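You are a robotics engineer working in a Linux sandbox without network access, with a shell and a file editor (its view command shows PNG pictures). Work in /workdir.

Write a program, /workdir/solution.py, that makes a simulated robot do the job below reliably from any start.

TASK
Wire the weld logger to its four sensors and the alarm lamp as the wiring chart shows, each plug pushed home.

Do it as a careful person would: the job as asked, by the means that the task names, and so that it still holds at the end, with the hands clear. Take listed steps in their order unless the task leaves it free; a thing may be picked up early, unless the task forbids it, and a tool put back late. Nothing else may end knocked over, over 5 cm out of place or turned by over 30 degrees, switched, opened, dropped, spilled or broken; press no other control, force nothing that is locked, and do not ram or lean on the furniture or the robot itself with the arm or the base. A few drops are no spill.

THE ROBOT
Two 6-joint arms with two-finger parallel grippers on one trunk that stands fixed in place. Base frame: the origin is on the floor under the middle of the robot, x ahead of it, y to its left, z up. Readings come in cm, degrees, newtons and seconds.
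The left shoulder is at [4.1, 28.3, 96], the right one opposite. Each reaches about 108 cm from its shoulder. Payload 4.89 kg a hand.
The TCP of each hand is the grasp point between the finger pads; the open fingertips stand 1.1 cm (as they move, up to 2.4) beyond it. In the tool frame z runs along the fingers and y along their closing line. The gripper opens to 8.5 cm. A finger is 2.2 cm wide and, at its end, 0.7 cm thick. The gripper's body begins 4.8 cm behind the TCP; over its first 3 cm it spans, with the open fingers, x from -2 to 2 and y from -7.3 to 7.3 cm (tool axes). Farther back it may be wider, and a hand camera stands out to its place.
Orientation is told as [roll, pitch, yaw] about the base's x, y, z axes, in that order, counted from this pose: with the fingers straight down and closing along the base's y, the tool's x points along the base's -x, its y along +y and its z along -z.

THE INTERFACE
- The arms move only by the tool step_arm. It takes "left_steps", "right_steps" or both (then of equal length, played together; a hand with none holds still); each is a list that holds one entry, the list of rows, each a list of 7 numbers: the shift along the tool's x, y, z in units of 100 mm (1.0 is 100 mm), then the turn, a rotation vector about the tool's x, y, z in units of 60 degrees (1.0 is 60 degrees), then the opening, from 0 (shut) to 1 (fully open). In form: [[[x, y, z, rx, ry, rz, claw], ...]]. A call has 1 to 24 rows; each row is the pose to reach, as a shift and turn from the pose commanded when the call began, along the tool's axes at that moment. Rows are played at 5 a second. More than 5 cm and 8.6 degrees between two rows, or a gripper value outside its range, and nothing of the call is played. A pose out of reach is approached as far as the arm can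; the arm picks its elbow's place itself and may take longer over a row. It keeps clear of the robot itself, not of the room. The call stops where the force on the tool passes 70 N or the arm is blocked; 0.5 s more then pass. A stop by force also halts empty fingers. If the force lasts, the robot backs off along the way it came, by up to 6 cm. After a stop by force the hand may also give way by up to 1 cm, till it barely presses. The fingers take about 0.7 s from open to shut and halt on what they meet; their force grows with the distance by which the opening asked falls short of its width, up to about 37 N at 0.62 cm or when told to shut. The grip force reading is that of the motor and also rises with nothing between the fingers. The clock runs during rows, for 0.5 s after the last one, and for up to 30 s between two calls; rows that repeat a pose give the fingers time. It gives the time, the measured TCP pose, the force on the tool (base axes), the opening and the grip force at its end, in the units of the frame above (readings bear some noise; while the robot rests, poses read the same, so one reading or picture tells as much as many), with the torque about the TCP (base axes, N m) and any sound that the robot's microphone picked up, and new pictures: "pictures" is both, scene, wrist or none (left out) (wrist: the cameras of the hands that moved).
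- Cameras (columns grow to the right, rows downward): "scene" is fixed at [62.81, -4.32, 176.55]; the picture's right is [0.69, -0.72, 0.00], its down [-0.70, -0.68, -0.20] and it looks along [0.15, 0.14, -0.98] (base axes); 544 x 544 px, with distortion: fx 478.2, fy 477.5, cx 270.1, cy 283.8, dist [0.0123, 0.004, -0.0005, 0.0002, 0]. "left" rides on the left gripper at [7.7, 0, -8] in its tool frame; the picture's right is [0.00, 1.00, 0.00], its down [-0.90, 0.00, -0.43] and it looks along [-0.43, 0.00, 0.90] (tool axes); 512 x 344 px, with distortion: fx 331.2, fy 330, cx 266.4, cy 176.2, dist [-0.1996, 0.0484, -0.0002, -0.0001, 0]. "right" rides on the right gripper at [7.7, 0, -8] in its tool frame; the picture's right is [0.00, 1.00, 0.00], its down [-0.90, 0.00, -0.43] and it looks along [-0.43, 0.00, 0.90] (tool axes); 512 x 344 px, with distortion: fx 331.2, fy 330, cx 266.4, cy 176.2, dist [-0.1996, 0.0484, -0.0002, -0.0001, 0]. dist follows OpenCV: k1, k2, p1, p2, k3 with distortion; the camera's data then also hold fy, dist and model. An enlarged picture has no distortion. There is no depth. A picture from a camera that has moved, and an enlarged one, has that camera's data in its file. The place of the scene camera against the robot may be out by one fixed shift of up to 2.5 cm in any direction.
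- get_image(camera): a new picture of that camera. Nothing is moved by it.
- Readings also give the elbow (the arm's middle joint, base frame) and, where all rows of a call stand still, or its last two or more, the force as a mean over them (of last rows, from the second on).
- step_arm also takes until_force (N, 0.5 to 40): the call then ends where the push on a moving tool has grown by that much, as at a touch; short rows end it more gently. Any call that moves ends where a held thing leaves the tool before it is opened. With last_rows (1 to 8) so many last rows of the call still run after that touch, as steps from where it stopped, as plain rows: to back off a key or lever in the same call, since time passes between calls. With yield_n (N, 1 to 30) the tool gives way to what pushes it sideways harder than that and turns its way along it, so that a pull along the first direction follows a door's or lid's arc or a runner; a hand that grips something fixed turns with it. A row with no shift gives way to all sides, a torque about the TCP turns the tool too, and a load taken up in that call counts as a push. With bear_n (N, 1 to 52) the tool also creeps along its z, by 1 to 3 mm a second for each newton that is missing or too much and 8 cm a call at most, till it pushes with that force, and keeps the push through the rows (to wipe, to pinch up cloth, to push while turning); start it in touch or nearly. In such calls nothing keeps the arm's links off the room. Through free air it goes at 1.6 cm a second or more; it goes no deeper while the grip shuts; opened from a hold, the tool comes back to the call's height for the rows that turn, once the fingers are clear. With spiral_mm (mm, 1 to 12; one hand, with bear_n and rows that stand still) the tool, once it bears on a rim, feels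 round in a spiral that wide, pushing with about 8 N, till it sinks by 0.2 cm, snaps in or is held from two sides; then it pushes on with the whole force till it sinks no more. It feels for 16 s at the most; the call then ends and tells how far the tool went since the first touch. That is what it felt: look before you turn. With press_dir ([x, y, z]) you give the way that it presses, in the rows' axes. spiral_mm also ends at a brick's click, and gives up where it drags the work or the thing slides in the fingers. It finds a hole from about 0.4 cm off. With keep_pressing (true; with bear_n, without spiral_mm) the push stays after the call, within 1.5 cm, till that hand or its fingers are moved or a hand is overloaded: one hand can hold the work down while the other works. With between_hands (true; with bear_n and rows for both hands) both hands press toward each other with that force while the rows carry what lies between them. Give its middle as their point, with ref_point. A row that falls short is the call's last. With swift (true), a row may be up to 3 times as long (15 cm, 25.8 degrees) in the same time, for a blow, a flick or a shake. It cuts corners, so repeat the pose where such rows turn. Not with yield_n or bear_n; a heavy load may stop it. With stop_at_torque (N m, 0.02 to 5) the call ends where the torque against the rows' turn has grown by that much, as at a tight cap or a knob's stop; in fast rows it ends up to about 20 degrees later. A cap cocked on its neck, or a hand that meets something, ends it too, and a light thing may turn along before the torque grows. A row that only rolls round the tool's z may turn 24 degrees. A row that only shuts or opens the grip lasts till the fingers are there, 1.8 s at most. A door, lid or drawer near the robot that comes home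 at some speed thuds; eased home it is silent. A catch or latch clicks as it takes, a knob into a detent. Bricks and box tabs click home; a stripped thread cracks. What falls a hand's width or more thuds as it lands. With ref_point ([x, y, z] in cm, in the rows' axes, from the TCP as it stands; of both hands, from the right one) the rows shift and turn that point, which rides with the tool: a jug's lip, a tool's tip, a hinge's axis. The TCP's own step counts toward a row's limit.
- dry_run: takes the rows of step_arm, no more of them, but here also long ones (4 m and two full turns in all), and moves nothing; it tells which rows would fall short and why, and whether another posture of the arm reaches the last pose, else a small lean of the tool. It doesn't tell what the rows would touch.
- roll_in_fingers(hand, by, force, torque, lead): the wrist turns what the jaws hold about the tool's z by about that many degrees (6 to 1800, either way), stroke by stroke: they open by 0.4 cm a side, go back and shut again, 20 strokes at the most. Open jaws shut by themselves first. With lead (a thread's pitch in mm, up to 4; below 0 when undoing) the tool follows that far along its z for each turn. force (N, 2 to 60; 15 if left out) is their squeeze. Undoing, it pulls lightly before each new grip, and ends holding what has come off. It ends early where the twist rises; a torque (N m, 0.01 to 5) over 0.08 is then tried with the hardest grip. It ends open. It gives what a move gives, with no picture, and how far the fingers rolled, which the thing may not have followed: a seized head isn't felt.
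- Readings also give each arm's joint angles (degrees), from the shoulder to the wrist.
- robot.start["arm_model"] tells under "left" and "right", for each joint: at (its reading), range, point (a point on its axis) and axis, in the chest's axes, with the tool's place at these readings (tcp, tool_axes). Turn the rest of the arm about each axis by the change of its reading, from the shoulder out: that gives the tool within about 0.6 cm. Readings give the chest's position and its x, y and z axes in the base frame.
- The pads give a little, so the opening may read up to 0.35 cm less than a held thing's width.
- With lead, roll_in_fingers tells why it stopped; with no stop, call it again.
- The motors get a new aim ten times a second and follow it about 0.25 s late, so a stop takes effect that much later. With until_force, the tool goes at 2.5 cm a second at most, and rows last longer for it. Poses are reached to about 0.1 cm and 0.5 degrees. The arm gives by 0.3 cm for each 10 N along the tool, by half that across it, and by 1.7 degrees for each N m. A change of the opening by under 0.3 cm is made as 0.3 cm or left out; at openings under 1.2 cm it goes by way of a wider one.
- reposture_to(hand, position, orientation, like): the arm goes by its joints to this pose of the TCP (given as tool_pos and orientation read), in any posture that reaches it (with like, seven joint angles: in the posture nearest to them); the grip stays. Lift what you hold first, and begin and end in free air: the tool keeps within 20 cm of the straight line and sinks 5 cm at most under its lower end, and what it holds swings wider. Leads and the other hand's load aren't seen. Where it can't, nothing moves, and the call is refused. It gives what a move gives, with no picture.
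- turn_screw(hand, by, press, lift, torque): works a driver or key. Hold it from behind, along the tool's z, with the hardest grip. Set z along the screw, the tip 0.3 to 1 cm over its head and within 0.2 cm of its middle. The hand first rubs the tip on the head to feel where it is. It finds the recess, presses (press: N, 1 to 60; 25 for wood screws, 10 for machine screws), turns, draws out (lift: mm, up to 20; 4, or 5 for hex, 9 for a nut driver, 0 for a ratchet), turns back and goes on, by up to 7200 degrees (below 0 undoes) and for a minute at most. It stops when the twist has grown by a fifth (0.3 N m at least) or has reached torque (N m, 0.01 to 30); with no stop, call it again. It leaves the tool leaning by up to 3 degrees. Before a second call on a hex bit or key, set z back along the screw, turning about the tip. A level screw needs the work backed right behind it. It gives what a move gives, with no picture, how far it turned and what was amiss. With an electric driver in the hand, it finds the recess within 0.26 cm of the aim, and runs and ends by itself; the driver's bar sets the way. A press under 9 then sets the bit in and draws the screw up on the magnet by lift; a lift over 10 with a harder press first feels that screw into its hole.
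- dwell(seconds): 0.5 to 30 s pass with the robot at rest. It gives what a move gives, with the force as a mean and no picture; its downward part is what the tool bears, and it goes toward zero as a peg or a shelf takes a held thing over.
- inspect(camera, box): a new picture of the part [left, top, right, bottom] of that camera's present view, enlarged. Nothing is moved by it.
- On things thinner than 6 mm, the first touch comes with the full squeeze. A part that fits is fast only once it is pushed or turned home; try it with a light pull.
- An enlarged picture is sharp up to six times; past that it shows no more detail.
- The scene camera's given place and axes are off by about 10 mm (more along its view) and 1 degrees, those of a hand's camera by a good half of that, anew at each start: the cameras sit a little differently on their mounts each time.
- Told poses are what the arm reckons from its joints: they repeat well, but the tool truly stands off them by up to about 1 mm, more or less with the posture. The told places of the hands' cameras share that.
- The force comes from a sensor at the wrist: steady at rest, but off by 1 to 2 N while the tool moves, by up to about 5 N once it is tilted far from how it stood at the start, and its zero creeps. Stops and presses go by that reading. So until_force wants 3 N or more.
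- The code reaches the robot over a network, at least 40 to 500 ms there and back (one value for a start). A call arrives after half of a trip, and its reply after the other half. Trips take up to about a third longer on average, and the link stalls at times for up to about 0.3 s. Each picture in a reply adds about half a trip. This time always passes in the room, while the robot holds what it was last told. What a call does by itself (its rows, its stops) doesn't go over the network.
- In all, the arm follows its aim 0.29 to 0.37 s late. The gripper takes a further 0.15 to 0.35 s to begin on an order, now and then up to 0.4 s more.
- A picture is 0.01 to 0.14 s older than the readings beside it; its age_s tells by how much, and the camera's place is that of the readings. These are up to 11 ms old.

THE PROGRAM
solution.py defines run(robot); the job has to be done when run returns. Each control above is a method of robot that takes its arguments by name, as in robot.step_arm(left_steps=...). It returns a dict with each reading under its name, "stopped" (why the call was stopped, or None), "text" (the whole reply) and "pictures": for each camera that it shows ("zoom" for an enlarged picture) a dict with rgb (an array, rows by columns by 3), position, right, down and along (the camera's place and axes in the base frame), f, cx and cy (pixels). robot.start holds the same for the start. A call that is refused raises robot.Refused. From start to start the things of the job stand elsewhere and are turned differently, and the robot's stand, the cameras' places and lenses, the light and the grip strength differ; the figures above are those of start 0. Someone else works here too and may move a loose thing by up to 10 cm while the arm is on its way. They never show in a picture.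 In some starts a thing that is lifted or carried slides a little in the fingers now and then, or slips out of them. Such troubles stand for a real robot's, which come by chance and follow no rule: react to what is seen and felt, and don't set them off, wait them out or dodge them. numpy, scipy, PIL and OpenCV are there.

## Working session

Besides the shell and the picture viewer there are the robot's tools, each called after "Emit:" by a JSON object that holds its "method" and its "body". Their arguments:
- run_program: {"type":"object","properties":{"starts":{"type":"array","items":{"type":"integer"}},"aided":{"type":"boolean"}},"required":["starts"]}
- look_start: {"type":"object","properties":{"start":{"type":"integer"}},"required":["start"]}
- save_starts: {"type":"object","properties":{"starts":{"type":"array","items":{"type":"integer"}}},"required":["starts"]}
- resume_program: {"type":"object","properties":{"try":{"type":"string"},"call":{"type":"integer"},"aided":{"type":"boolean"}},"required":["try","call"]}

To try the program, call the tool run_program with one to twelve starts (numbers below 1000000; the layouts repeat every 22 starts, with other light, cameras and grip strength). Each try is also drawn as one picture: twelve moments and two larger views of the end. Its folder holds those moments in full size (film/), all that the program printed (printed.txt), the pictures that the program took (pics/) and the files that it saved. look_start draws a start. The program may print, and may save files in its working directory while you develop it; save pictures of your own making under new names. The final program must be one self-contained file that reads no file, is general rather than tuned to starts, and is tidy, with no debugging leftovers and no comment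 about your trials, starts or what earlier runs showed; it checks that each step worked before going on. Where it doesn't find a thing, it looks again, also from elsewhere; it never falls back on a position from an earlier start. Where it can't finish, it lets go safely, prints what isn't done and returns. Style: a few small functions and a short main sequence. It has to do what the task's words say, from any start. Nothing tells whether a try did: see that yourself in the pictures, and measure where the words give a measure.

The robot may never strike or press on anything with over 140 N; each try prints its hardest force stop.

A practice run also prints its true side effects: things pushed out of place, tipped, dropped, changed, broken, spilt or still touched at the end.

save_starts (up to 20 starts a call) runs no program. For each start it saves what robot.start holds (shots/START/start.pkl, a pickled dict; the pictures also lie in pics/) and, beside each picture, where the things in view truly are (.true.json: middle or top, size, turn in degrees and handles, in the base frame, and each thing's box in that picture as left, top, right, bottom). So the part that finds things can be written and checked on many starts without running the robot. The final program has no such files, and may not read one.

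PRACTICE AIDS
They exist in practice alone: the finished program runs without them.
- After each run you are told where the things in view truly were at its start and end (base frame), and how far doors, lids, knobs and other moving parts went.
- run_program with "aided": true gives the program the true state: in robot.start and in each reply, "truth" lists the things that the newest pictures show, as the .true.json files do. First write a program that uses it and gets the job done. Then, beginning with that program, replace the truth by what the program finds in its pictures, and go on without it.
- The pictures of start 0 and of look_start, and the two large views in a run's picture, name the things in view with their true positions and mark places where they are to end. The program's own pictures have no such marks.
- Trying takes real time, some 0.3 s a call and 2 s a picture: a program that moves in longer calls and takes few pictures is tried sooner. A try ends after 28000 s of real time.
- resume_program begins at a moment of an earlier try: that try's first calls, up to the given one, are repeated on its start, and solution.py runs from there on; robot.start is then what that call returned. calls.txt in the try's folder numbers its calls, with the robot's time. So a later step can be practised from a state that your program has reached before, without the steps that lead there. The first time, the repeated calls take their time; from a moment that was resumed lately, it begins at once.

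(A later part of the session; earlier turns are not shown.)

Emit:
{"method": "run_program", "body": {"starts": [200,201,202,203,204,205,206,207,208,209,210,211]}}

```text
start 200: the program ran to its end; ended at 1214 s after 432 calls; force stops 0; side effects: none; picture: runs/034_start200/film.png
truly, at the start (base frame, cm): red lead middle [60.7, 28.8, 74.4]; red plug middle [61.1, 12.1, 74.7], turned 160.0 degrees; red plug middle [64.3, 12.9, 74.7], turned -169.0 degrees; blue lead middle [72.7, 14.7, 74.5]; blue plug middle [73.2, -1.5, 74.7], turned 12.0 degrees; blue plug middle [77.1, -1.0, 74.7], turned 167.0 degrees; green lead middle [68.2, 22.9, 74.4]; green plug middle [75.3, 7.8, 74.7], turned -153.0 degrees; green plug middle [78.5, 10.1, 74.7], turned -149.0 degrees; yellow lead middle [63.6, -26.9, 74.3]; yellow plug middle [61.4, -10.4, 74.7], turned 11.0 degrees; yellow plug middle [65.4, -10.4, 74.7], turned 65.0 degrees; white lead middle [83.6, -35.8, 74.3]; white plug middle [79.9, -21.6, 74.7], turned 77.0 degrees; white plug middle [83.1, -19.2, 74.7], turned 47.0 degrees
truly, at the end (base frame, cm): red lead middle [71.0, 14.4, 76.5]; red plug middle [84.2, 32.0, 77.6], turned 92.0 degrees; red plug middle [84.2, -0.5, 77.5], turned 102.0 degrees; blue lead middle [69.8, 7.5, 75.4]; blue plug middle [84.2, -8.5, 77.6], turned -92.0 degrees; blue plug middle [84.2, 22.5, 77.6], turned 91.0 degrees; green lead middle [69.3, 13.1, 75.9]; green plug middle [84.2, 3.5, 77.6], turned 90.0 degrees; green plug middle [84.2, 13.1, 77.6], turned -93.0 degrees; yellow lead middle [68.7, -17.9, 75.8]; yellow plug middle [84.2, -12.5, 77.6], turned -84.0 degrees; yellow plug middle [84.2, -22.0, 77.6], turned 98.0 degrees; white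 lead middle [69.4, -17.1, 75.4]; white plug middle [84.2, -4.5, 77.6], turned -69.0 degrees; white plug middle [84.2, -31.5, 77.6], turned -73.0 degrees

start 201: the program ran to its end; ended at 1072 s after 395 calls; force stops 0; side effects: none; picture: runs/034_start201/film.png
truly, at the start (base frame, cm): red lead middle [61.5, 32.8, 74.3]; red plug middle [63.3, 16.3, 74.7], turned -174.0 degrees; red plug middle [67.2, 17.2, 74.7], turned 177.0 degrees; blue lead middle [74.9, 17.1, 74.3]; blue plug middle [71.9, 2.6, 74.7], turned -25.0 degrees; blue plug middle [75.3, 0.5, 74.7], turned 80.0 degrees; green lead middle [83.2, 26.9, 74.3]; green plug middle [78.5, 12.0, 74.7], turned -16.0 degrees; green plug middle [82.0, 10.1, 74.7], turned -18.0 degrees; yellow lead middle [61.3, -21.5, 74.3]; yellow plug middle [64.7, -5.2, 74.7], turned -18.0 degrees; yellow plug middle [68.5, -6.5, 74.7], turned -18.0 degrees; white lead middle [80.1, -29.0, 74.3]; white plug middle [76.8, -13.5, 74.7], turned 41.0 degrees; white plug middle [80.6, -12.2, 74.7], turned 25.0 degrees
truly, at the end (base frame, cm): red lead middle [72.7, 16.5, 75.6]; red plug middle [84.2, 32.0, 77.6], turned -96.0 degrees; red plug middle [84.2, -0.5, 77.6], turned -94.0 degrees; blue lead middle [72.2, 6.9, 75.6]; blue plug middle [84.2, 22.5, 77.6], turned 85.0 degrees; blue plug middle [84.2, -8.5, 77.6], turned 100.0 degrees; green lead middle [71.2, 10.9, 76.0]; green plug middle [84.2, 3.5, 77.7], turned 71.0 degrees; green plug middle [84.2, 13.0, 77.6], turned 92.0 degrees; yellow lead middle [70.1, -21.3, 75.4]; yellow plug middle [84.2, -22.0, 77.6], turned -90.0 degrees; yellow plug middle [84.2, -12.5, 77.6], turned -96.0 degrees; white lead middle [77.6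, -22.1, 75.2]; white plug middle [84.2, -4.5, 77.6], turned -82.0 degrees; white plug middle [84.2, -31.5, 77.6], turned 83.0 degrees

start 202: the program ran to its end; ended at 964 s after 379 calls; force stops 0; side effects: none; picture: runs/034_start202/film.png
truly, at the start (base frame, cm): red lead middle [69.2, 19.7, 74.3]; red plug middle [66.8, 3.3, 74.7], turned 80.0 degrees; red plug middle [70.8, 3.2, 74.7], turned 162.0 degrees; blue lead middle [83.6, 8.1, 74.4]; blue plug middle [77.4, -6.3, 74.7], turned -1.0 degrees; blue plug middle [81.2, -8.9, 74.7], turned -16.0 degrees; green lead middle [86.0, 18.6, 74.4]; green plug middle [83.4, 1.9, 74.7], turned 175.0 degrees; green plug middle [89.7, 2.3, 74.7], turned 169.0 degrees; yellow lead middle [78.0, -44.2, 74.5]; yellow plug middle [69.3, -30.2, 74.7], turned -144.0 degrees; yellow plug middle [74.3, -28.4, 74.7], turned -162.0 degrees; white lead middle [85.4, -36.7, 74.3]; white plug middle [79.1, -21.5, 74.7], turned -163.0 degrees; white plug middle [83.2, -20.1, 74.7], turned 30.0 degrees
truly, at the end (base frame, cm): red lead middle [76.9, 5.7, 75.5]; red plug middle [89.2, 22.0, 77.6], turned 134.0 degrees; red plug middle [89.2, -10.5, 77.6], turned -131.0 degrees; blue lead middle [76.2, -3.0, 75.5]; blue plug middle [89.2, -18.5, 77.6], turned 93.0 degrees; blue plug middle [89.2, 12.5, 77.6], turned -91.0 degrees; green lead middle [73.5, -1.9, 75.4]; green plug middle [89.2, 3.0, 77.6], turned 103.0 degrees; green plug middle [89.2, -6.5, 77.6], turned -93.0 degrees; yellow lead middle [73.6, -27.8, 75.6]; yellow plug middle [89.2, -22.5, 77.6], turned -95.0 degrees; yellow plug middle [89.2, -32.0, 77.5], turned -169.0 degrees; white lead middle [74.3, -28.0, 75.6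]; white plug middle [89.2, -14.5, 77.6], turned 69.0 degrees; white plug middle [89.2, -41.5, 77.6], turned -61.0 degrees

start 203: the program ran to its end; ended at 874 s after 347 calls; force stops 0; side effects: none; picture: runs/034_start203/film.png
truly, at the start (base frame, cm): red lead middle [69.4, 32.8, 74.4]; red plug middle [61.9, 17.8, 74.7], turned 145.0 degrees; red plug middle [65.0, 17.2, 74.7], turned 163.0 degrees; blue lead middle [71.4, 25.0, 74.4]; blue plug middle [67.5, 9.2, 74.7], turned 166.0 degrees; blue plug middle [71.1, 8.2, 74.7], turned 173.0 degrees; green lead middle [84.3, 36.3, 74.3]; green plug middle [80.1, 22.0, 74.7], turned -24.0 degrees; green plug middle [83.3, 19.6, 74.7], turned -10.0 degrees; yellow lead middle [65.1, -16.7, 74.3]; yellow plug middle [64.2, -0.1, 74.7], turned 6.0 degrees; yellow plug middle [68.3, -0.4, 74.7], turned 60.0 degrees; white lead middle [79.9, -28.1, 74.3]; white plug middle [75.2, -12.9, 74.7], turned 46.0 degrees; white plug middle [78.9, -11.3, 74.7], turned 30.0 degrees
truly, at the end (base frame, cm): red lead middle [72.9, 20.6, 75.7]; red plug middle [84.2, 37.0, 77.6], turned 92.0 degrees; red plug middle [84.2, 4.5, 77.6], turned -97.0 degrees; blue lead middle [76.3, 13.3, 76.0]; blue plug middle [84.2, -3.5, 77.6], turned 93.0 degrees; blue plug middle [84.2, 27.5, 77.6], turned 151.0 degrees; green lead middle [70.3, 18.5, 75.4]; green plug middle [84.2, 18.0, 77.6], turned -163.0 degrees; green plug middle [84.2, 8.5, 77.6], turned 116.0 degrees; yellow lead middle [69.1, -13.9, 75.2]; yellow plug middle [84.2, -7.5, 77.6], turned -67.0 degrees; yellow plug middle [84.2, -17.0, 77.6], turned -42.0 degrees; white lead middle [72.0, -12.9, 76.2]; white plug middle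 [84.2, 0.5, 77.6], turned 86.0 degrees; white plug middle [84.2, -26.5, 77.6], turned -85.0 degrees

start 204: the program ran to its end; ended at 1055 s after 432 calls; force stops 0; side effects: none; picture: runs/034_start204/film.png
truly, at the start (base frame, cm): red lead middle [73.4, 14.4, 74.3]; red plug middle [71.1, -2.4, 74.7], turned 40.0 degrees; red plug middle [75.1, -1.6, 74.7], turned 21.0 degrees; blue lead middle [57.4, 20.4, 72.3]; blue plug middle [64.3, 5.7, 74.8], turned -142.0 degrees; blue plug middle [67.7, 8.2, 74.7], turned -143.0 degrees; green lead middle [74.8, 26.4, 74.4]; green plug middle [79.7, 9.8, 74.8], turned -147.0 degrees; green plug middle [83.9, 13.4, 74.7], turned 22.0 degrees; yellow lead middle [62.0, -31.9, 74.3]; yellow plug middle [64.4, -15.4, 74.7], turned 6.0 degrees; yellow plug middle [68.3, -16.6, 74.7], turned -10.0 degrees; white lead middle [72.1, -29.1, 74.3]; white plug middle [76.0, -13.1, 74.7], turned 156.0 degrees; white plug middle [79.7, -14.3, 74.7], turned 14.0 degrees
truly, at the end (base frame, cm): red lead middle [70.9, 16.0, 75.5]; red plug middle [84.2, -0.5, 77.6], turned 103.0 degrees; red plug middle [84.2, 32.0, 77.6], turned -112.0 degrees; blue lead middle [72.5, 10.1, 75.6]; blue plug middle [84.2, 22.5, 77.6], turned -90.0 degrees; blue plug middle [84.2, -8.5, 77.6], turned -91.0 degrees; green lead middle [77.0, 16.8, 76.8]; green plug middle [84.2, 13.0, 77.6], turned -94.0 degrees; green plug middle [84.2, 3.5, 77.6], turned 174.0 degrees; yellow lead middle [69.1, -20.0, 75.3]; yellow plug middle [84.2, -22.0, 77.6], turned -87.0 degrees; yellow plug middle [84.2, -12.5, 77.6], turned -80.0 degrees; white lead middle [69.5, -17.6, 75.4]; white plug middle [84.2, -4.5,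 77.6], turned 79.0 degrees; white plug middle [84.2, -31.5, 77.6], turned 85.0 degrees

start 205: the program ran to its end; ended at 940 s after 379 calls; force stops 0; side effects: none; picture: runs/034_start205/film.png
truly, at the start (base frame, cm): red lead middle [61.2, 15.3, 74.4]; red plug middle [61.2, -1.1, 74.7], turned -176.0 degrees; red plug middle [63.7, -1.1, 74.7], turned -171.0 degrees; blue lead middle [67.9, 8.7, 74.3]; blue plug middle [74.2, -6.6, 74.7], turned 28.0 degrees; blue plug middle [77.7, -4.8, 74.7], turned 41.0 degrees; green lead middle [72.3, 21.8, 74.3]; green plug middle [76.5, 5.7, 74.7], turned 62.0 degrees; green plug middle [80.2, 7.1, 74.7], turned 36.0 degrees; yellow lead middle [62.5, -31.4, 74.3]; yellow plug middle [63.8, -14.8, 74.7], turned -1.0 degrees; yellow plug middle [67.7, -15.6, 74.7], turned 53.0 degrees; white lead middle [78.9, -36.2, 74.3]; white plug middle [78.4, -19.6, 74.7], turned 30.0 degrees; white plug middle [82.4, -20.0, 74.7], turned 10.0 degrees
truly, at the end (base frame, cm): red lead middle [74.6, 11.1, 76.6]; red plug middle [84.2, -5.5, 77.6], turned 88.0 degrees; red plug middle [84.2, 27.0, 77.6], turned 111.0 degrees; blue lead middle [73.7, 0.7, 76.0]; blue plug middle [84.2, 17.5, 77.6], turned -109.0 degrees; blue plug middle [84.2, -13.5, 77.6], turned -79.0 degrees; green lead middle [68.6, 6.0, 75.0]; green plug middle [84.2, -1.5, 77.6], turned 117.0 degrees; green plug middle [84.2, 8.0, 77.6], turned 127.0 degrees; yellow lead middle [69.0, -24.7, 75.2]; yellow plug middle [84.2, -27.0, 77.6], turned 4.0 degrees; yellow plug middle [84.2, -17.5, 77.6], turned -54.0 degrees; white lead middle [70.9, -21.9, 76.0]; white plug middle [84.2, -36.5, 77.6], turned -49.0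 degrees; white plug middle [84.2, -9.5, 77.6], turned -93.0 degrees

start 206: the program ran to its end; ended at 1098 s after 409 calls; force stops 0; side effects: none; picture: runs/034_start206/film.png
truly, at the start (base frame, cm): red lead middle [71.5, 25.2, 74.6]; red plug middle [69.1, 8.3, 74.7], turned 172.0 degrees; red plug middle [72.2, 9.7, 74.7], turned -164.0 degrees; blue lead middle [68.8, 35.1, 74.3]; blue plug middle [67.9, 18.6, 74.7], turned 119.0 degrees; blue plug middle [72.2, 18.7, 74.7], turned 4.0 degrees; green lead middle [80.5, 24.1, 74.3]; green plug middle [78.3, 8.0, 74.7], turned 2.0 degrees; green plug middle [82.3, 7.4, 74.7], turned -2.0 degrees; yellow lead middle [59.5, -17.5, 74.0]; yellow plug middle [62.1, -1.1, 74.7], turned -16.0 degrees; yellow plug middle [66.0, -2.2, 74.7], turned -16.0 degrees; white lead middle [81.1, -21.9, 74.3]; white plug middle [75.6, -7.0, 74.7], turned 52.0 degrees; white plug middle [79.1, -5.2, 74.7], turned 35.0 degrees
truly, at the end (base frame, cm): red lead middle [70.0, 25.1, 75.8]; red plug middle [84.2, 42.0, 77.6], turned -74.0 degrees; red plug middle [84.2, 9.5, 77.6], turned -81.0 degrees; blue lead middle [72.4, 17.1, 76.0]; blue plug middle [84.2, 32.5, 77.6], turned -107.0 degrees; blue plug middle [84.2, 1.5, 77.6], turned -95.0 degrees; green lead middle [69.3, 20.4, 76.1]; green plug middle [84.2, 23.0, 77.6], turned -91.0 degrees; green plug middle [84.2, 13.5, 77.6], turned -86.0 degrees; yellow lead middle [69.4, -10.5, 75.5]; yellow plug middle [84.2, -12.0, 77.6], turned -90.0 degrees; yellow plug middle [84.2, -2.5, 77.6], turned -53.0 degrees; white lead middle [76.1, -11.5, 75.4]; white plug middle [84.2, 5.5, 77.6], turned 74.0 degrees; white plug middle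 [84.2, -21.5, 77.6], turned 90.0 degrees

start 207: the program ran to its end; ended at 774 s after 296 calls; force stops 0; side effects: none; picture: runs/034_start207/film.png
truly, at the start (base frame, cm): red lead middle [67.0, 25.7, 74.4]; red plug middle [61.4, 9.9, 74.8], turned 176.0 degrees; red plug middle [65.8, 9.3, 74.8], turned 176.0 degrees; blue lead middle [69.7, 13.7, 74.4]; blue plug middle [76.3, -1.5, 74.7], turned -149.0 degrees; blue plug middle [79.7, 0.5, 74.7], turned -150.0 degrees; green lead middle [70.4, 15.0, 74.5]; green plug middle [66.7, -0.9, 74.7], turned 58.0 degrees; green plug middle [70.1, 1.1, 74.7], turned 48.0 degrees; yellow lead middle [63.2, -26.0, 74.3]; yellow plug middle [63.6, -9.4, 74.7], turned 12.0 degrees; yellow plug middle [67.6, -9.9, 74.7], turned 152.0 degrees; white lead middle [70.3, -29.2, 74.3]; white plug middle [74.3, -13.0, 74.7], turned -11.0 degrees; white plug middle [78.0, -14.5, 74.7], turned -14.0 degrees
truly, at the end (base frame, cm): red lead middle [73.1, 16.3, 75.8]; red plug middle [84.2, 32.0, 77.6], turned -95.0 degrees; red plug middle [84.2, -0.5, 77.6], turned -86.0 degrees; blue lead middle [75.8, 10.6, 75.4]; blue plug middle [84.2, 22.5, 77.6], turned 92.0 degrees; blue plug middle [84.2, -8.5, 77.6], turned 91.0 degrees; green lead middle [74.0, 14.0, 75.9]; green plug middle [84.2, 13.0, 77.6], turned 93.0 degrees; green plug middle [84.2, 3.5, 77.6], turned -101.0 degrees; yellow lead middle [70.2, -20.9, 75.2]; yellow plug middle [84.2, -22.0, 77.6], turned -70.0 degrees; yellow plug middle [84.2, -12.5, 77.5], turned 74.0 degrees; white lead middle [69.4, -18.7, 75.4]; white plug middle [84.2, -4.5, 77.6], turned 11.0 degrees; white plug middle [84.2, -31.5, 77.6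], turned -30.0 degrees

start 208: the program ran to its end; ended at 895 s after 354 calls; force stops 0; side effects: none; picture: runs/034_start208/film.png
truly, at the start (base frame, cm): red lead middle [67.4, 20.0, 74.3]; red plug middle [64.5, 5.3, 74.7], turned -6.0 degrees; red plug middle [68.0, 3.3, 74.7], turned 133.0 degrees; blue lead middle [72.1, 31.7, 74.4]; blue plug middle [70.0, 14.4, 74.7], turned 4.0 degrees; blue plug middle [72.6, 16.3, 74.7], turned 169.0 degrees; green lead middle [73.3, 21.3, 74.8]; green plug middle [75.0, 7.4, 74.7], turned 170.0 degrees; green plug middle [78.5, 4.4, 74.7], turned 16.0 degrees; yellow lead middle [59.6, -21.8, 74.1]; yellow plug middle [61.2, -5.3, 74.7], turned -13.0 degrees; yellow plug middle [65.1, -6.2, 74.7], turned -13.0 degrees; white lead middle [82.3, -21.3, 74.3]; white plug middle [76.4, -6.7, 74.7], turned 59.0 degrees; white plug middle [79.8, -4.7, 74.7], turned 38.0 degrees
truly, at the end (base frame, cm): red lead middle [73.2, 20.5, 76.0]; red plug middle [84.2, 37.0, 77.6], turned 108.0 degrees; red plug middle [84.2, 4.5, 77.6], turned -95.0 degrees; blue lead middle [71.8, 12.3, 76.1]; blue plug middle [84.2, 27.5, 77.6], turned 83.0 degrees; blue plug middle [84.2, -3.5, 77.7], turned 47.0 degrees; green lead middle [68.6, 13.7, 75.6]; green plug middle [84.2, 8.5, 77.6], turned 90.0 degrees; green plug middle [84.2, 18.0, 77.6], turned 88.0 degrees; yellow lead middle [68.7, -13.4, 75.6]; yellow plug middle [84.2, -17.0, 77.6], turned -89.0 degrees; yellow plug middle [84.2, -7.5, 77.7], turned -114.0 degrees; white lead middle [78.4, -14.6, 75.9]; white plug middle [84.2, 0.5, 77.6], turned -90.0 degrees; white plug middle [84.2, -26.5, 77.6], turned 89.0 degrees

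start 209: the program ran to its end; ended at 924 s after 321 calls; force stops 0; side effects: none; picture: runs/034_start209/film.png
truly, at the start (base frame, cm): red lead middle [63.8, 21.8, 73.0]; red plug middle [65.9, 5.6, 74.8], turned -160.0 degrees; red plug middle [70.2, 6.9, 74.7], turned -161.0 degrees; blue lead middle [61.2, 9.7, 70.2]; blue plug middle [67.5, -3.4, 74.8], turned 26.0 degrees; blue plug middle [70.8, -1.1, 74.9], turned 172.0 degrees; green lead middle [81.3, 5.1, 74.3]; green plug middle [77.5, -11.1, 74.7], turned 33.0 degrees; green plug middle [81.5, -11.6, 74.7], turned 9.0 degrees; yellow lead middle [71.9, -46.2, 74.3]; yellow plug middle [72.2, -29.6, 74.7], turned 2.0 degrees; yellow plug middle [76.2, -30.2, 74.7], turned 57.0 degrees; white lead middle [80.2, -37.8, 74.3]; white plug middle [81.2, -21.3, 74.7], turned 25.0 degrees; white plug middle [85.1, -22.0, 74.7], turned 6.0 degrees
truly, at the end (base frame, cm): red lead middle [77.1, 6.1, 75.8]; red plug middle [89.2, 22.0, 77.6], turned -90.0 degrees; red plug middle [89.2, -10.5, 77.6], turned -90.0 degrees; blue lead middle [78.7, -2.9, 76.2]; blue plug middle [89.2, 12.5, 77.6], turned 90.0 degrees; blue plug middle [89.2, -18.5, 77.6], turned -91.0 degrees; green lead middle [75.2, 2.4, 75.4]; green plug middle [89.2, 3.0, 77.6], turned -95.0 degrees; green plug middle [89.2, -6.5, 77.6], turned 94.0 degrees; yellow lead middle [73.3, -29.7, 75.3]; yellow plug middle [89.2, -22.5, 77.6], turned 16.0 degrees; yellow plug middle [89.2, -32.0, 77.6], turned 7.0 degrees; white lead middle [74.4, -27.8, 75.5]; white plug middle [89.2, -14.5, 77.6], turned 88.0 degrees; white plug middle [89.2, -41.5, 77.6], turned -88.0 degrees

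start 210: the program ran to its end; ended at 764 s after 301 calls; force stops 0; side effects: none; picture: runs/034_start210/film.png
truly, at the start (base frame, cm): red lead middle [62.2, 18.8, 74.3]; red plug middle [62.0, 2.2, 74.7], turned 21.0 degrees; red plug middle [66.0, 2.6, 74.7], turned 24.0 degrees; blue lead middle [65.5, 31.3, 74.3]; blue plug middle [69.1, 15.1, 74.7], turned 23.0 degrees; blue plug middle [72.8, 16.4, 74.7], turned 92.0 degrees; green lead middle [80.6, 23.2, 74.3]; green plug middle [79.5, 7.1, 74.7], turned 5.0 degrees; green plug middle [83.5, 6.6, 74.7], turned 1.0 degrees; yellow lead middle [67.7, -29.3, 74.3]; yellow plug middle [66.3, -12.8, 74.7], turned 8.0 degrees; yellow plug middle [70.3, -12.9, 74.7], turned 62.0 degrees; white lead middle [81.1, -27.7, 74.3]; white plug middle [75.7, -12.0, 74.7], turned 47.0 degrees; white plug middle [79.6, -11.2, 74.7], turned 28.0 degrees
truly, at the end (base frame, cm): red lead middle [72.3, 15.8, 75.8]; red plug middle [84.2, 32.0, 77.6], turned -125.0 degrees; red plug middle [84.2, -0.5, 77.6], turned -84.0 degrees; blue lead middle [69.9, 6.9, 75.7]; blue plug middle [84.2, -8.5, 77.6], turned 84.0 degrees; blue plug middle [84.2, 22.5, 77.6], turned 101.0 degrees; green lead middle [68.8, 10.0, 75.2]; green plug middle [84.2, 13.0, 77.6], turned 91.0 degrees; green plug middle [84.2, 3.5, 77.6], turned 142.0 degrees; yellow lead middle [68.7, -18.5, 75.5]; yellow plug middle [84.2, -22.0, 77.6], turned 89.0 degrees; yellow plug middle [84.2, -12.5, 77.6], turned -75.0 degrees; white lead middle [77.5, -20.8, 77.0]; white plug middle [84.2, -31.5, 77.6], turned -64.0 degrees; white plug middle [84.2, -4.5, 77.6], turned -76.0 degrees

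start 211: the program ran to its end; ended at 1003 s after 374 calls; force stops 0; side effects: none; picture: runs/034_start211/film.png
truly, at the start (base frame, cm): red lead middle [63.2, 18.9, 74.4]; red plug middle [70.1, 4.2, 74.7], turned -163.0 degrees; red plug middle [73.5, 6.3, 74.7], turned -155.0 degrees; blue lead middle [65.0, 30.2, 74.3]; blue plug middle [64.5, 13.6, 74.7], turned 25.0 degrees; blue plug middle [68.5, 13.9, 74.7], turned 156.0 degrees; green lead middle [83.3, 33.2, 74.3]; green plug middle [78.5, 18.4, 74.7], turned -17.0 degrees; green plug middle [82.0, 16.4, 74.7], turned -18.0 degrees; yellow lead middle [73.7, -7.8, 74.3]; yellow plug middle [78.8, 7.2, 74.7], turned -7.0 degrees; yellow plug middle [82.7, 6.4, 74.7], turned 9.0 degrees; white lead middle [78.6, -23.6, 74.3]; white plug middle [76.7, -7.1, 74.7], turned 151.0 degrees; white plug middle [80.7, -7.1, 74.7], turned 20.0 degrees
truly, at the end (base frame, cm): red lead middle [72.4, 20.5, 75.9]; red plug middle [84.2, 37.0, 77.6], turned -103.0 degrees; red plug middle [84.2, 4.6, 77.6], turned 90.0 degrees; blue lead middle [70.8, 8.9, 75.7]; blue plug middle [84.2, -3.5, 77.6], turned -107.0 degrees; blue plug middle [84.2, 27.5, 77.6], turned 91.0 degrees; green lead middle [70.1, 19.4, 75.4]; green plug middle [84.2, 8.5, 77.6], turned 100.0 degrees; green plug middle [84.2, 18.0, 77.6], turned 89.0 degrees; yellow lead middle [69.1, -11.7, 75.4]; yellow plug middle [84.2, -17.0, 77.6], turned -86.0 degrees; yellow plug middle [84.2, -7.5, 77.6], turned -90.0 degrees; white lead middle [73.9, -14.3, 75.8]; white plug middle [84.2, -26.5, 77.6], turned 86.0 degrees; white plug middle [84.2, 0.5, 77.6], turned 84.0 degrees
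```

```bash
cd /workdir; ls runs/034_start200; cat runs/034_start200/printed.txt | head; sed -n 28,45p runs/034_start200/calls.txt | cut -c1-260; wc -l runs/034_start200/calls.txt; md5sum solution.py
```

```text
calls.txt
film
film.png
pics
printed.txt
solution.py
28 85.0 s get_image
29 87.6 s step_arm
30 90.7 s step_arm
31 93.6 s step_arm
32 96.2 s step_arm
33 113.0 s step_arm
34 113.4 s inspect
35 116.5 s step_arm
36 120.9 s step_arm
37 123.5 s step_arm
38 126.0 s step_arm
39 129.4 s step_arm
40 129.8 s get_image
41 130.3 s get_image
42 137.2 s step_arm
43 137.5 s get_image
44 140.4 s step_arm
45 143.6 s step_arm
432 runs/034_start200/calls.txt
c76141bc329982322d9acfc61d6e2fa1  solution.py
```

Emit:
{"method": "run_program", "body": {"starts": [212,213,214,215,216,217,218,219,220,221]}}

```text
start 212: the program ran to its end; ended at 1268 s after 481 calls; force stops 0; side effects: none; picture: runs/035_start212/film.png
truly, at the start (base frame, cm): red lead middle [63.4, 20.2, 74.3]; red plug middle [61.2, 3.8, 74.7], turned 133.0 degrees; red plug middle [67.6, 3.9, 74.7], turned -168.0 degrees; blue lead middle [65.3, 10.3, 74.4]; blue plug middle [65.8, -6.3, 74.7], turned -170.0 degrees; blue plug middle [69.8, -5.7, 74.7], turned -175.0 degrees; green lead middle [79.1, 26.9, 74.3]; green plug middle [77.4, 10.4, 74.7], turned 40.0 degrees; green plug middle [81.4, 10.4, 74.7], turned 16.0 degrees; yellow lead middle [61.6, -31.0, 74.3]; yellow plug middle [65.2, -14.8, 74.7], turned -18.0 degrees; yellow plug middle [68.9, -16.2, 74.7], turned -18.0 degrees; white lead middle [79.5, -42.8, 74.3]; white plug middle [79.6, -26.2, 74.7], turned 28.0 degrees; white plug middle [83.5, -26.7, 74.7], turned 9.0 degrees
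truly, at the end (base frame, cm): red lead middle [72.4, 10.2, 75.6]; red plug middle [84.2, 27.0, 77.6], turned 111.0 degrees; red plug middle [84.2, -5.5, 77.6], turned 114.0 degrees; blue lead middle [73.9, 1.8, 76.1]; blue plug middle [84.2, -13.5, 77.6], turned 90.0 degrees; blue plug middle [84.2, 17.5, 77.6], turned -91.0 degrees; green lead middle [69.6, 8.7, 75.4]; green plug middle [84.2, -1.5, 77.6], turned -90.0 degrees; green plug middle [84.2, 8.0, 77.6], turned 92.0 degrees; yellow lead middle [69.4, -19.5, 75.3]; yellow plug middle [84.2, -17.5, 77.6], turned -88.0 degrees; yellow plug middle [84.2, -27.0, 77.6], turned 78.0 degrees; white lead middle [71.0, -23.1, 75.5]; white plug middle [84.2, -36.5, 77.6], turned 61.0 degrees; white plug middle [84.2, -9.5, 77.6], turned 79.0 degrees

start 213: the program ran to its end; ended at 907 s after 372 calls; force stops 0; side effects: none; picture: runs/035_start213/film.png
truly, at the start (base frame, cm): red lead middle [78.6, 5.4, 74.4]; red plug middle [74.4, -10.5, 74.7], turned 32.0 degrees; red plug middle [78.3, -10.7, 74.7], turned 152.0 degrees; blue lead middle [67.1, 13.1, 74.3]; blue plug middle [67.2, -3.5, 74.7], turned 20.0 degrees; blue plug middle [71.2, -3.0, 74.7], turned 44.0 degrees; green lead middle [81.4, 12.5, 74.4]; green plug middle [79.9, -2.6, 74.7], turned 35.0 degrees; green plug middle [83.6, -4.1, 74.7], turned -9.0 degrees; yellow lead middle [70.2, -32.6, 74.3]; yellow plug middle [63.3, -17.5, 74.7], turned 28.0 degrees; yellow plug middle [67.1, -16.3, 74.7], turned 82.0 degrees; white lead middle [78.7, -37.7, 74.3]; white plug middle [74.1, -21.7, 74.7], turned 44.0 degrees; white plug middle [78.0, -21.1, 74.7], turned 25.0 degrees
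truly, at the end (base frame, cm): red lead middle [78.6, 11.3, 75.4]; red plug middle [84.2, 22.0, 77.6], turned -86.0 degrees; red plug middle [84.2, -10.5, 77.6], turned 96.0 degrees; blue lead middle [70.0, -3.1, 75.4]; blue plug middle [84.2, -18.5, 77.6], turned -91.0 degrees; blue plug middle [84.2, 12.5, 77.6], turned -82.0 degrees; green lead middle [69.8, -3.2, 75.6]; green plug middle [84.2, -6.5, 77.6], turned 98.0 degrees; green plug middle [84.2, 3.0, 77.6], turned 94.0 degrees; yellow lead middle [69.9, -31.4, 75.3]; yellow plug middle [84.2, -32.0, 77.6], turned 105.0 degrees; yellow plug middle [84.2, -22.5, 77.6], turned -54.0 degrees; white lead middle [76.2, -32.0, 75.5]; white plug middle [84.2, -14.5, 77.6], turned -83.0 degrees; white plug middle [84.2, -41.5, 77.6], turned 68.0 degrees

start 214: the program ran to its end; ended at 1102 s after 397 calls; force stops 0; side effects: none; picture: runs/035_start214/film.png
truly, at the start (base frame, cm): red lead middle [67.5, 12.1, 74.4]; red plug middle [72.1, -4.4, 74.7], turned 25.0 degrees; red plug middle [75.3, -1.7, 74.7], turned 19.0 degrees; blue lead middle [63.6, 18.8, 74.3]; blue plug middle [66.5, 2.5, 74.7], turned 134.0 degrees; blue plug middle [70.3, 3.5, 74.7], turned -162.0 degrees; green lead middle [81.9, 20.3, 74.3]; green plug middle [78.4, 4.7, 74.7], turned -7.0 degrees; green plug middle [82.2, 3.4, 74.7], turned -10.0 degrees; yellow lead middle [55.3, -26.4, 69.4]; yellow plug middle [61.9, -12.9, 74.8], turned -33.0 degrees; yellow plug middle [64.7, -16.0, 74.8], turned -40.0 degrees; white lead middle [81.1, -27.2, 74.3]; white plug middle [76.8, -11.2, 74.7], turned 43.0 degrees; white plug middle [80.8, -10.6, 74.7], turned 24.0 degrees
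truly, at the end (base frame, cm): red lead middle [72.4, 10.8, 75.6]; red plug middle [84.2, 27.0, 77.6], turned 105.0 degrees; red plug middle [84.2, -5.5, 77.6], turned -100.0 degrees; blue lead middle [72.0, 2.1, 75.4]; blue plug middle [84.2, 17.5, 77.6], turned -99.0 degrees; blue plug middle [84.2, -13.5, 77.6], turned -136.0 degrees; green lead middle [74.3, 12.3, 75.5]; green plug middle [84.2, 8.0, 77.6], turned 91.0 degrees; green plug middle [84.2, -1.5, 77.6], turned -97.0 degrees; yellow lead middle [68.9, -24.2, 75.5]; yellow plug middle [84.2, -27.0, 77.6], turned -90.0 degrees; yellow plug middle [84.2, -17.5, 77.6], turned -88.0 degrees; white lead middle [78.3, -24.4, 75.7]; white plug middle [84.2, -9.5, 77.6], turned -90.0 degrees; white plug middle [84.2, -36.5, 77.6], turned 87.0 degrees

start 215: the program ran to its end; ended at 874 s after 333 calls; force stops 0; side effects: none; picture: runs/035_start215/film.png
truly, at the start (base frame, cm): red lead middle [65.1, 39.2, 74.4]; red plug middle [61.3, 22.9, 74.8], turned 172.0 degrees; red plug middle [65.3, 22.7, 74.7], turned 175.0 degrees; blue lead middle [66.1, 27.8, 74.3]; blue plug middle [62.7, 11.4, 74.7], turned 36.0 degrees; blue plug middle [66.7, 11.3, 74.7], turned 107.0 degrees; green lead middle [73.9, 31.4, 74.3]; green plug middle [75.8, 14.9, 74.7], turned 156.0 degrees; green plug middle [79.6, 15.8, 74.7], turned 142.0 degrees; yellow lead middle [68.0, -25.5, 74.3]; yellow plug middle [65.4, -9.1, 74.7], turned 14.0 degrees; yellow plug middle [69.4, -9.0, 74.7], turned 66.0 degrees; white lead middle [72.5, -10.0, 74.3]; white plug middle [72.5, 6.8, 74.7], turned -2.0 degrees; white plug middle [76.2, 5.2, 74.7], turned -16.0 degrees
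truly, at the end (base frame, cm): red lead middle [72.9, 25.9, 76.1]; red plug middle [84.2, 9.5, 77.6], turned 91.0 degrees; red plug middle [84.2, 42.0, 77.6], turned -92.0 degrees; blue lead middle [70.8, 20.1, 75.4]; blue plug middle [84.2, 32.5, 77.6], turned -111.0 degrees; blue plug middle [84.2, 1.5, 77.5], turned 88.0 degrees; green lead middle [72.0, 21.6, 75.4]; green plug middle [84.2, 13.5, 77.6], turned -103.0 degrees; green plug middle [84.2, 23.0, 77.5], turned -166.0 degrees; yellow lead middle [71.3, -1.1, 75.7]; yellow plug middle [84.2, -12.0, 77.6], turned 87.0 degrees; yellow plug middle [84.2, -2.5, 77.6], turned -11.0 degrees; white lead middle [69.4, -9.3, 75.4]; white plug middle [84.2, 5.5, 77.5], turned 37.0 degrees; white plug middle [84.2, -21.5, 77.5], turned -22.0 degrees

start 216: the program ran to its end; ended at 869 s after 319 calls; force stops 0; side effects: none; picture: runs/035_start216/film.png
truly, at the start (base frame, cm): red lead middle [67.7, 14.9, 74.3]; red plug middle [68.6, -1.9, 74.7], turned 162.0 degrees; red plug middle [72.4, -0.6, 74.7], turned -167.0 degrees; blue lead middle [71.1, 23.1, 74.3]; blue plug middle [69.4, 6.6, 74.7], turned 16.0 degrees; blue plug middle [73.3, 6.7, 74.7], turned 43.0 degrees; green lead middle [80.5, 22.4, 74.3]; green plug middle [77.5, 6.1, 74.7], turned 36.0 degrees; green plug middle [81.4, 5.8, 74.7], turned 12.0 degrees; yellow lead middle [63.0, -29.9, 74.3]; yellow plug middle [62.9, -13.3, 74.7], turned 3.0 degrees; yellow plug middle [66.9, -13.8, 74.7], turned 58.0 degrees; white lead middle [80.7, -36.2, 74.3]; white plug middle [80.8, -19.6, 74.7], turned 28.0 degrees; white plug middle [84.7, -20.1, 74.7], turned 9.0 degrees
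truly, at the end (base frame, cm): red lead middle [70.2, 16.3, 75.5]; red plug middle [84.2, -0.5, 77.6], turned -95.0 degrees; red plug middle [84.2, 32.0, 77.6], turned -96.0 degrees; blue lead middle [69.9, 6.9, 75.8]; blue plug middle [84.2, -8.5, 77.6], turned -86.0 degrees; blue plug middle [84.2, 22.5, 77.6], turned 100.0 degrees; green lead middle [68.1, 9.0, 75.2]; green plug middle [84.2, 3.5, 77.6], turned 70.0 degrees; green plug middle [84.2, 13.0, 77.6], turned 91.0 degrees; yellow lead middle [68.6, -17.8, 75.4]; yellow plug middle [84.2, -22.0, 77.6], turned -29.0 degrees; yellow plug middle [84.2, -12.5, 77.6], turned -56.0 degrees; white lead middle [72.1, -17.4, 75.7]; white plug middle [84.2, -31.5, 77.6], turned 91.0 degrees; white plug middle [84.2, -4.5, 77.6], turned -81.0 degrees

start 217: the program ran to its end; ended at 883 s after 330 calls; force stops 0; side effects: none; picture: runs/035_start217/film.png
truly, at the start (base frame, cm): red lead middle [80.8, 17.0, 74.3]; red plug middle [74.8, 1.5, 74.7], turned 96.0 degrees; red plug middle [78.7, 0.5, 74.7], turned 96.0 degrees; blue lead middle [68.8, 16.9, 74.3]; blue plug middle [66.6, 0.4, 74.7], turned 13.0 degrees; blue plug middle [70.6, 0.4, 74.7], turned 37.0 degrees; green lead middle [80.6, 32.6, 74.4]; green plug middle [79.9, 16.6, 74.7], turned 38.0 degrees; green plug middle [83.9, 16.0, 74.7], turned 8.0 degrees; yellow lead middle [58.2, -32.3, 73.0]; yellow plug middle [64.2, -17.1, 74.7], turned -33.0 degrees; yellow plug middle [67.7, -19.2, 74.7], turned -32.0 degrees; white lead middle [81.8, -36.7, 74.3]; white plug middle [79.5, -21.0, 74.7], turned 43.0 degrees; white plug middle [83.3, -19.9, 74.7], turned 24.0 degrees
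truly, at the end (base frame, cm): red lead middle [77.1, 18.3, 75.5]; red plug middle [84.2, -0.5, 77.6], turned -86.0 degrees; red plug middle [84.2, 32.0, 77.6], turned 129.0 degrees; blue lead middle [72.0, 6.9, 75.7]; blue plug middle [84.2, 22.5, 77.6], turned 118.0 degrees; blue plug middle [84.2, -8.5, 77.6], turned -108.0 degrees; green lead middle [69.0, 10.8, 75.3]; green plug middle [84.2, 13.0, 77.6], turned 92.0 degrees; green plug middle [84.2, 3.5, 77.5], turned 170.0 degrees; yellow lead middle [68.4, -14.5, 75.3]; yellow plug middle [84.2, -12.5, 77.6], turned -90.0 degrees; yellow plug middle [84.2, -22.0, 77.6], turned -86.0 degrees; white lead middle [69.3, -17.2, 75.5]; white plug middle [84.2, -4.5, 77.6], turned 70.0 degrees; white plug middle [84.2, -31.5, 77.6], turned 85.0 degrees

start 218: the program ran to its end; ended at 975 s after 333 calls; force stops 0; side effects: none; picture: runs/035_start218/film.png
truly, at the start (base frame, cm): red lead middle [60.9, 16.0, 74.2]; red plug middle [65.1, -0.1, 74.7], turned -160.0 degrees; red plug middle [68.8, 1.4, 74.7], turned -160.0 degrees; blue lead middle [69.4, 26.3, 74.3]; blue plug middle [68.0, 9.8, 74.7], turned 26.0 degrees; blue plug middle [72.0, 9.9, 74.7], turned 39.0 degrees; green lead middle [82.9, 26.4, 74.3]; green plug middle [80.8, 11.6, 74.7], turned -13.0 degrees; green plug middle [81.7, 9.9, 74.7], turned 110.0 degrees; yellow lead middle [68.3, -29.5, 74.3]; yellow plug middle [66.2, -13.1, 74.7], turned 10.0 degrees; yellow plug middle [70.2, -13.0, 74.7], turned 65.0 degrees; white lead middle [77.9, -24.4, 74.3]; white plug middle [76.8, -7.8, 74.7], turned 32.0 degrees; white plug middle [80.8, -8.0, 74.7], turned 13.0 degrees
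truly, at the end (base frame, cm): red lead middle [72.3, 15.5, 75.7]; red plug middle [84.2, 32.0, 77.6], turned -91.0 degrees; red plug middle [84.2, -0.5, 77.7], turned 77.0 degrees; blue lead middle [69.8, 7.7, 75.5]; blue plug middle [84.2, -8.5, 77.6], turned 90.0 degrees; blue plug middle [84.2, 22.5, 77.6], turned -109.0 degrees; green lead middle [71.2, 14.3, 75.2]; green plug middle [84.2, 13.0, 77.6], turned 92.0 degrees; green plug middle [84.2, 3.5, 77.6], turned 98.0 degrees; yellow lead middle [68.3, -19.8, 75.3]; yellow plug middle [84.2, -12.5, 77.6], turned -87.0 degrees; yellow plug middle [84.2, -22.0, 77.6], turned 69.0 degrees; white lead middle [69.4, -17.6, 75.4]; white plug middle [84.2, -4.5, 77.6], turned -75.0 degrees; white plug middle [84.2, -31.5, 77.6], turned 88.0 degrees

start 219: the program ran to its end; ended at 847 s after 334 calls; force stops 0; side effects: none; picture: runs/035_start219/film.png
truly, at the start (base frame, cm): red lead middle [60.4, 14.5, 74.0]; red plug middle [66.4, -1.0, 74.7], turned -152.0 degrees; red plug middle [69.9, 0.9, 74.7], turned -152.0 degrees; blue lead middle [75.3, 30.0, 74.3]; blue plug middle [69.1, 14.6, 74.7], turned -2.0 degrees; blue plug middle [73.0, 13.5, 74.7], turned 22.0 degrees; green lead middle [81.6, 15.6, 74.3]; green plug middle [77.3, 0.2, 74.7], turned 8.0 degrees; green plug middle [81.1, -1.0, 74.7], turned -13.0 degrees; yellow lead middle [67.5, -33.6, 74.3]; yellow plug middle [63.7, -17.5, 74.7], turned 16.0 degrees; yellow plug middle [67.7, -17.0, 74.7], turned 71.0 degrees; white lead middle [80.8, -36.2, 74.3]; white plug middle [79.9, -20.3, 74.7], turned 34.0 degrees; white plug middle [83.8, -19.6, 74.7], turned 17.0 degrees
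truly, at the end (base frame, cm): red lead middle [73.5, 14.3, 75.6]; red plug middle [84.2, 32.0, 77.6], turned -91.0 degrees; red plug middle [84.2, -0.5, 77.6], turned 89.0 degrees; blue lead middle [72.1, 11.1, 75.5]; blue plug middle [84.2, -8.5, 77.6], turned -115.0 degrees; blue plug middle [84.2, 22.5, 77.6], turned -99.0 degrees; green lead middle [68.3, 5.9, 75.3]; green plug middle [84.2, 3.5, 77.6], turned 116.0 degrees; green plug middle [84.2, 13.0, 77.5], turned 94.0 degrees; yellow lead middle [68.5, -17.2, 75.3]; yellow plug middle [84.2, -22.0, 77.6], turned -76.0 degrees; yellow plug middle [84.2, -12.5, 77.6], turned 72.0 degrees; white lead middle [71.1, -18.1, 75.8]; white plug middle [84.2, -31.5, 77.6], turned 83.0 degrees; white plug middle [84.2, -4.5, 77.6], turned 59.0 degrees

start 220: the program ran to its end; ended at 1030 s after 381 calls; force stops 0; side effects: none; picture: runs/035_start220/film.png
truly, at the start (base frame, cm): red lead middle [69.3, 17.2, 74.3]; red plug middle [68.7, 0.6, 74.7], turned 17.0 degrees; red plug middle [72.6, 1.0, 74.7], turned 18.0 degrees; blue lead middle [73.8, 30.1, 74.4]; blue plug middle [69.0, 14.4, 74.7], turned 164.0 degrees; blue plug middle [73.6, 13.2, 74.8], turned -151.0 degrees; green lead middle [76.8, 19.2, 74.4]; green plug middle [78.6, 2.6, 74.7], turned -172.0 degrees; green plug middle [82.4, 3.6, 74.7], turned -169.0 degrees; yellow lead middle [66.8, -25.2, 74.3]; yellow plug middle [66.3, -8.6, 74.7], turned 5.0 degrees; yellow plug middle [70.3, -9.0, 74.7], turned 59.0 degrees; white lead middle [81.6, -33.9, 74.3]; white plug middle [78.9, -17.5, 74.7], turned 37.0 degrees; white plug middle [82.9, -17.4, 74.7], turned 18.0 degrees
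truly, at the end (base frame, cm): red lead middle [73.9, 14.2, 76.1]; red plug middle [84.2, 32.0, 77.6], turned -100.0 degrees; red plug middle [84.2, -0.5, 77.6], turned 108.0 degrees; blue lead middle [71.4, 10.6, 75.6]; blue plug middle [84.2, -8.5, 77.6], turned -93.0 degrees; blue plug middle [84.2, 22.5, 77.6], turned 128.0 degrees; green lead middle [72.0, 14.6, 75.4]; green plug middle [84.2, 13.0, 77.6], turned 91.0 degrees; green plug middle [84.2, 3.5, 77.6], turned -95.0 degrees; yellow lead middle [68.5, -16.7, 75.3]; yellow plug middle [84.2, -22.0, 77.6], turned -76.0 degrees; yellow plug middle [84.2, -12.5, 77.6], turned -77.0 degrees; white lead middle [71.0, -18.4, 75.6]; white plug middle [84.2, -31.5, 77.5], turned -54.0 degrees; white plug middle [84.2, -4.5, 77.6], turned -84.0 degrees

start 221: the program ran to its end; ended at 1034 s after 393 calls; force stops 1, the hardest at 70 N; side effects: none; picture: runs/035_start221/film.png
truly, at the start (base frame, cm): red lead middle [72.9, 20.2, 74.3]; red plug middle [68.5, 4.1, 74.7], turned 95.0 degrees; red plug middle [72.5, 3.6, 74.7], turned 117.0 degrees; blue lead middle [73.6, 33.7, 74.4]; blue plug middle [68.4, 17.9, 74.7], turned 125.0 degrees; blue plug middle [72.3, 17.1, 74.7], turned 164.0 degrees; green lead middle [82.9, 28.3, 74.3]; green plug middle [78.8, 13.2, 74.7], turned -12.0 degrees; green plug middle [82.4, 11.5, 74.7], turned -14.0 degrees; yellow lead middle [64.9, -23.1, 74.3]; yellow plug middle [65.7, -6.5, 74.7], turned 0.0 degrees; yellow plug middle [69.7, -7.2, 74.7], turned 55.0 degrees; white lead middle [74.7, -29.2, 74.3]; white plug middle [78.8, -13.2, 74.7], turned 14.0 degrees; white plug middle [82.5, -14.6, 74.7], turned -6.0 degrees
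truly, at the end (base frame, cm): red lead middle [70.7, 20.4, 75.8]; red plug middle [84.2, 4.5, 77.6], turned 95.0 degrees; red plug middle [84.2, 37.0, 77.6], turned -99.0 degrees; blue lead middle [71.8, 12.0, 75.9]; blue plug middle [84.2, 27.5, 77.6], turned -94.0 degrees; blue plug middle [84.2, -3.5, 77.6], turned -118.0 degrees; green lead middle [68.6, 13.0, 75.3]; green plug middle [84.2, 18.0, 77.6], turned -119.0 degrees; green plug middle [84.2, 8.5, 77.6], turned 91.0 degrees; yellow lead middle [68.5, -11.5, 75.4]; yellow plug middle [84.2, -17.0, 77.6], turned -61.0 degrees; yellow plug middle [84.2, -7.5, 77.6], turned 50.0 degrees; white lead middle [71.0, -13.4, 75.5]; white plug middle [84.2, -26.5, 77.6], turned -47.0 degrees; white plug middle [84.2, 0.5, 77.6], turned 92.0 degrees
```

```bash
cd /workdir; grep -vE "^[0-9]+ [0-9.]+ s \w+$" runs/035_start221/calls.txt | head; awk '{printf "%s:%s%s ", $1, substr($4,1,1), ($4=="step_arm"? sprintf("%.1f",$2-p):""); p=$2}' runs/035_start221/calls.txt; echo; ls runs/035_start221/pics | head -8; ls runs/035_start221/pics | wc -l; cat runs/035_start221/printed.txt
```

```text
1:s2.8 2:g 3:g 4:s5.7 5:g 6:s2.7 7:g 8:s2.7 9:g 10:s2.9 11:g 12:s2.7 13:g 14:s4.3 15:g 16:s2.7 17:g 18:s2.7 19:g 20:s2.9 21:g 22:s2.7 23:g 24:s33.3 25:g 26:g 27:s6.4 28:g 29:s2.4 30:s3.0 31:s2.7 32:s2.7 33:s5.8 34:s2.1 35:s2.4 36:s2.2 37:s3.4 38:g 39:g 40:s6.6 41:s3.1 42:g 43:s2.1 44:s3.0 45:s2.8 46:s2.6 47:s6.0 48:s2.0 49:s2.4 50:s2.4 51:s2.6 52:s3.4 53:g 54:g 55:s5.6 56:g 57:s2.6 58:s3.0 59:s2.8 60:s2.6 61:s11.2 62:i 63:s3.3 64:s3.8 65:s2.4 66:s2.2 67:s3.3 68:g 69:g 70:s7.0 71:g 72:s2.6 73:s3.0 74:s2.6 75:s2.4 76:s12.2 77:i 78:s3.1 79:s4.2 80:s2.8 81:s2.2 82:s3.2 83:g 84:g 85:s7.5 86:s4.0 87:g 88:s2.8 89:s2.9 90:s2.6 91:s2.4 92:s19.2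 93:i 94:s3.2 95:s4.4 96:s2.4 97:s2.2 98:s3.4 99:g 100:g 101:s7.5 102:g 103:s2.3 104:s3.0 105:s2.6 106:s2.8 107:s9.0 108:i 109:s2.8 110:s3.9 111:s2.2 112:s2.2 113:s3.2 114:g 115:g 116:s6.1 117:g 118:s2.0 119:s2.9 120:s2.8 121:s2.6 122:s15.9 123:s2.4 124:s2.4 125:s2.4 126:s3.5 127:g 128:g 129:s7.0 130:g 131:s2.8 132:s3.0 133:s2.8 134:s2.1 135:s2.6 136:s2.4 137:s3.4 138:g 139:g 140:s7.0 141:g 142:s2.7 143:s3.0 144:s2.8 145:s2.4 146:s5.3 147:s2.1 148:s2.3 149:s2.2 150:s3.4 151:g 152:g 153:s6.0 154:g 155:s2.6 156:s2.9 157:s2.8 158:s2.6 159:s14.1 160:i 161:s2.4 162:s4.2 163:s2.5 164:s2.1 165:s3.5 166:g 167:g 168:s5.0 169:g 170:s2.4 171:s2.9 172:s2.8 173:s3.2 174:s10.5 175:i 176:s2.5 177:s4.1 178:s2.4 179:s2.2 180:s3.4 181:g 182:g 183:s4.4 184:s3.4 185:g 186:s2.0 187:s3.0 188:s2.0 189:s2.6 190:s3.4 191:s3.4 192:g 193:g 194:s5.2 195:g 196:s2.4 197:s2.9 198:s2.8 199:s2.4 200:s5.7 201:s2.0 202:s2.2 203:s2.2 204:s3.4 205:g 206:g 207:s4.9 208:g 209:s2.3 210:s2.9 211:s2.6 212:s2.6 213:s10.5 214:i 215:s2.6 216:s4.1 217:s2.4 218:s2.1 219:s3.4 220:g 221:g 222:s5.0 223:g 224:s2.3 225:s3.0 226:s2.6 227:s2.3 228:s16.9 229:i 230:s2.5 231:s4.3 232:s2.4 233:s2.2 234:s2.4 235:s3.4 236:g 237:g 238:s4.6 239:g 240:s2.2 241:s2.9 242:s2.8 243:s2.6 244:s15.8 245:i 246:s2.5 247:s4.3 248:s2.2 249:s2.2 250:s2.2 251:s3.4 252:g 253:g 254:s3.7 255:s3.6 256:g 257:s4.3 258:s3.0 259:s2.8 260:s2.6 261:s6.3 262:s2.0 263:s2.4 264:s2.4 265:s2.4 266:s3.4 267:g 268:g 269:s3.4 270:s3.6 271:g 272:s2.2 273:s2.9 274:s2.8 275:s2.4 276:s11.0 277:i 278:s2.5 279:s4.1 280:s2.4 281:s2.2 282:s2.8 283:i 284:i 285:s2.5 286:i 287:i 288:s3.7 289:s4.4 290:i 291:i 292:i 293:i 294:s2.3 295:i 296:i 297:s3.9 298:s1.6 299:s3.0 300:s2.8 301:s2.4 302:s1.9 303:s2.4 304:s2.2 305:s1.8 306:s1.6 307:s2.9 308:s2.6 309:s2.4 310:s2.1 311:s2.4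 312:s2.2 313:s2.0 314:s1.5 315:s3.0 316:s2.6 317:s2.4 318:s1.9 319:s2.4 320:s2.2 321:s1.8 322:s2.2 323:s3.1 324:s2.6 325:s2.6 326:s1.8 327:s2.9 328:s2.1 329:s3.6 330:s4.6 331:s1.6 332:s3.0 333:s2.8 334:s2.5 335:s2.1 336:s2.4 337:s2.2 338:s1.6 339:s2.3 340:s2.9 341:s2.8 342:s2.4 343:s2.0 344:s2.4 345:s2.2 346:s2.2 347:s1.6 348:s3.0 349:s2.6 350:s2.6 351:s1.8 352:s2.4 353:s2.2 354:s1.6 355:s1.6 356:s2.9 357:s2.6 358:s2.6 359:s2.1 360:s2.4 361:s2.2 362:s1.8 363:s1.6 364:s2.9 365:s2.6 366:s2.4 367:s2.0 368:s2.4 369:s2.2 370:s1.8 371:s2.2 372:s3.0 373:s2.8 374:s2.5 375:s2.0 376:s2.4 377:s2.2 378:s3.6 379:i 380:i 381:s2.5 382:i 383:i 384:s3.7 385:s4.4 386:i 387:i 388:i 389:i 390:s2.3 391:i 392:i 393:s3.9 
000_left.json
000_left.png
000_right.json
000_right.png
000_scene.json
000_scene.png
002_left.json
002_left.png
198
```

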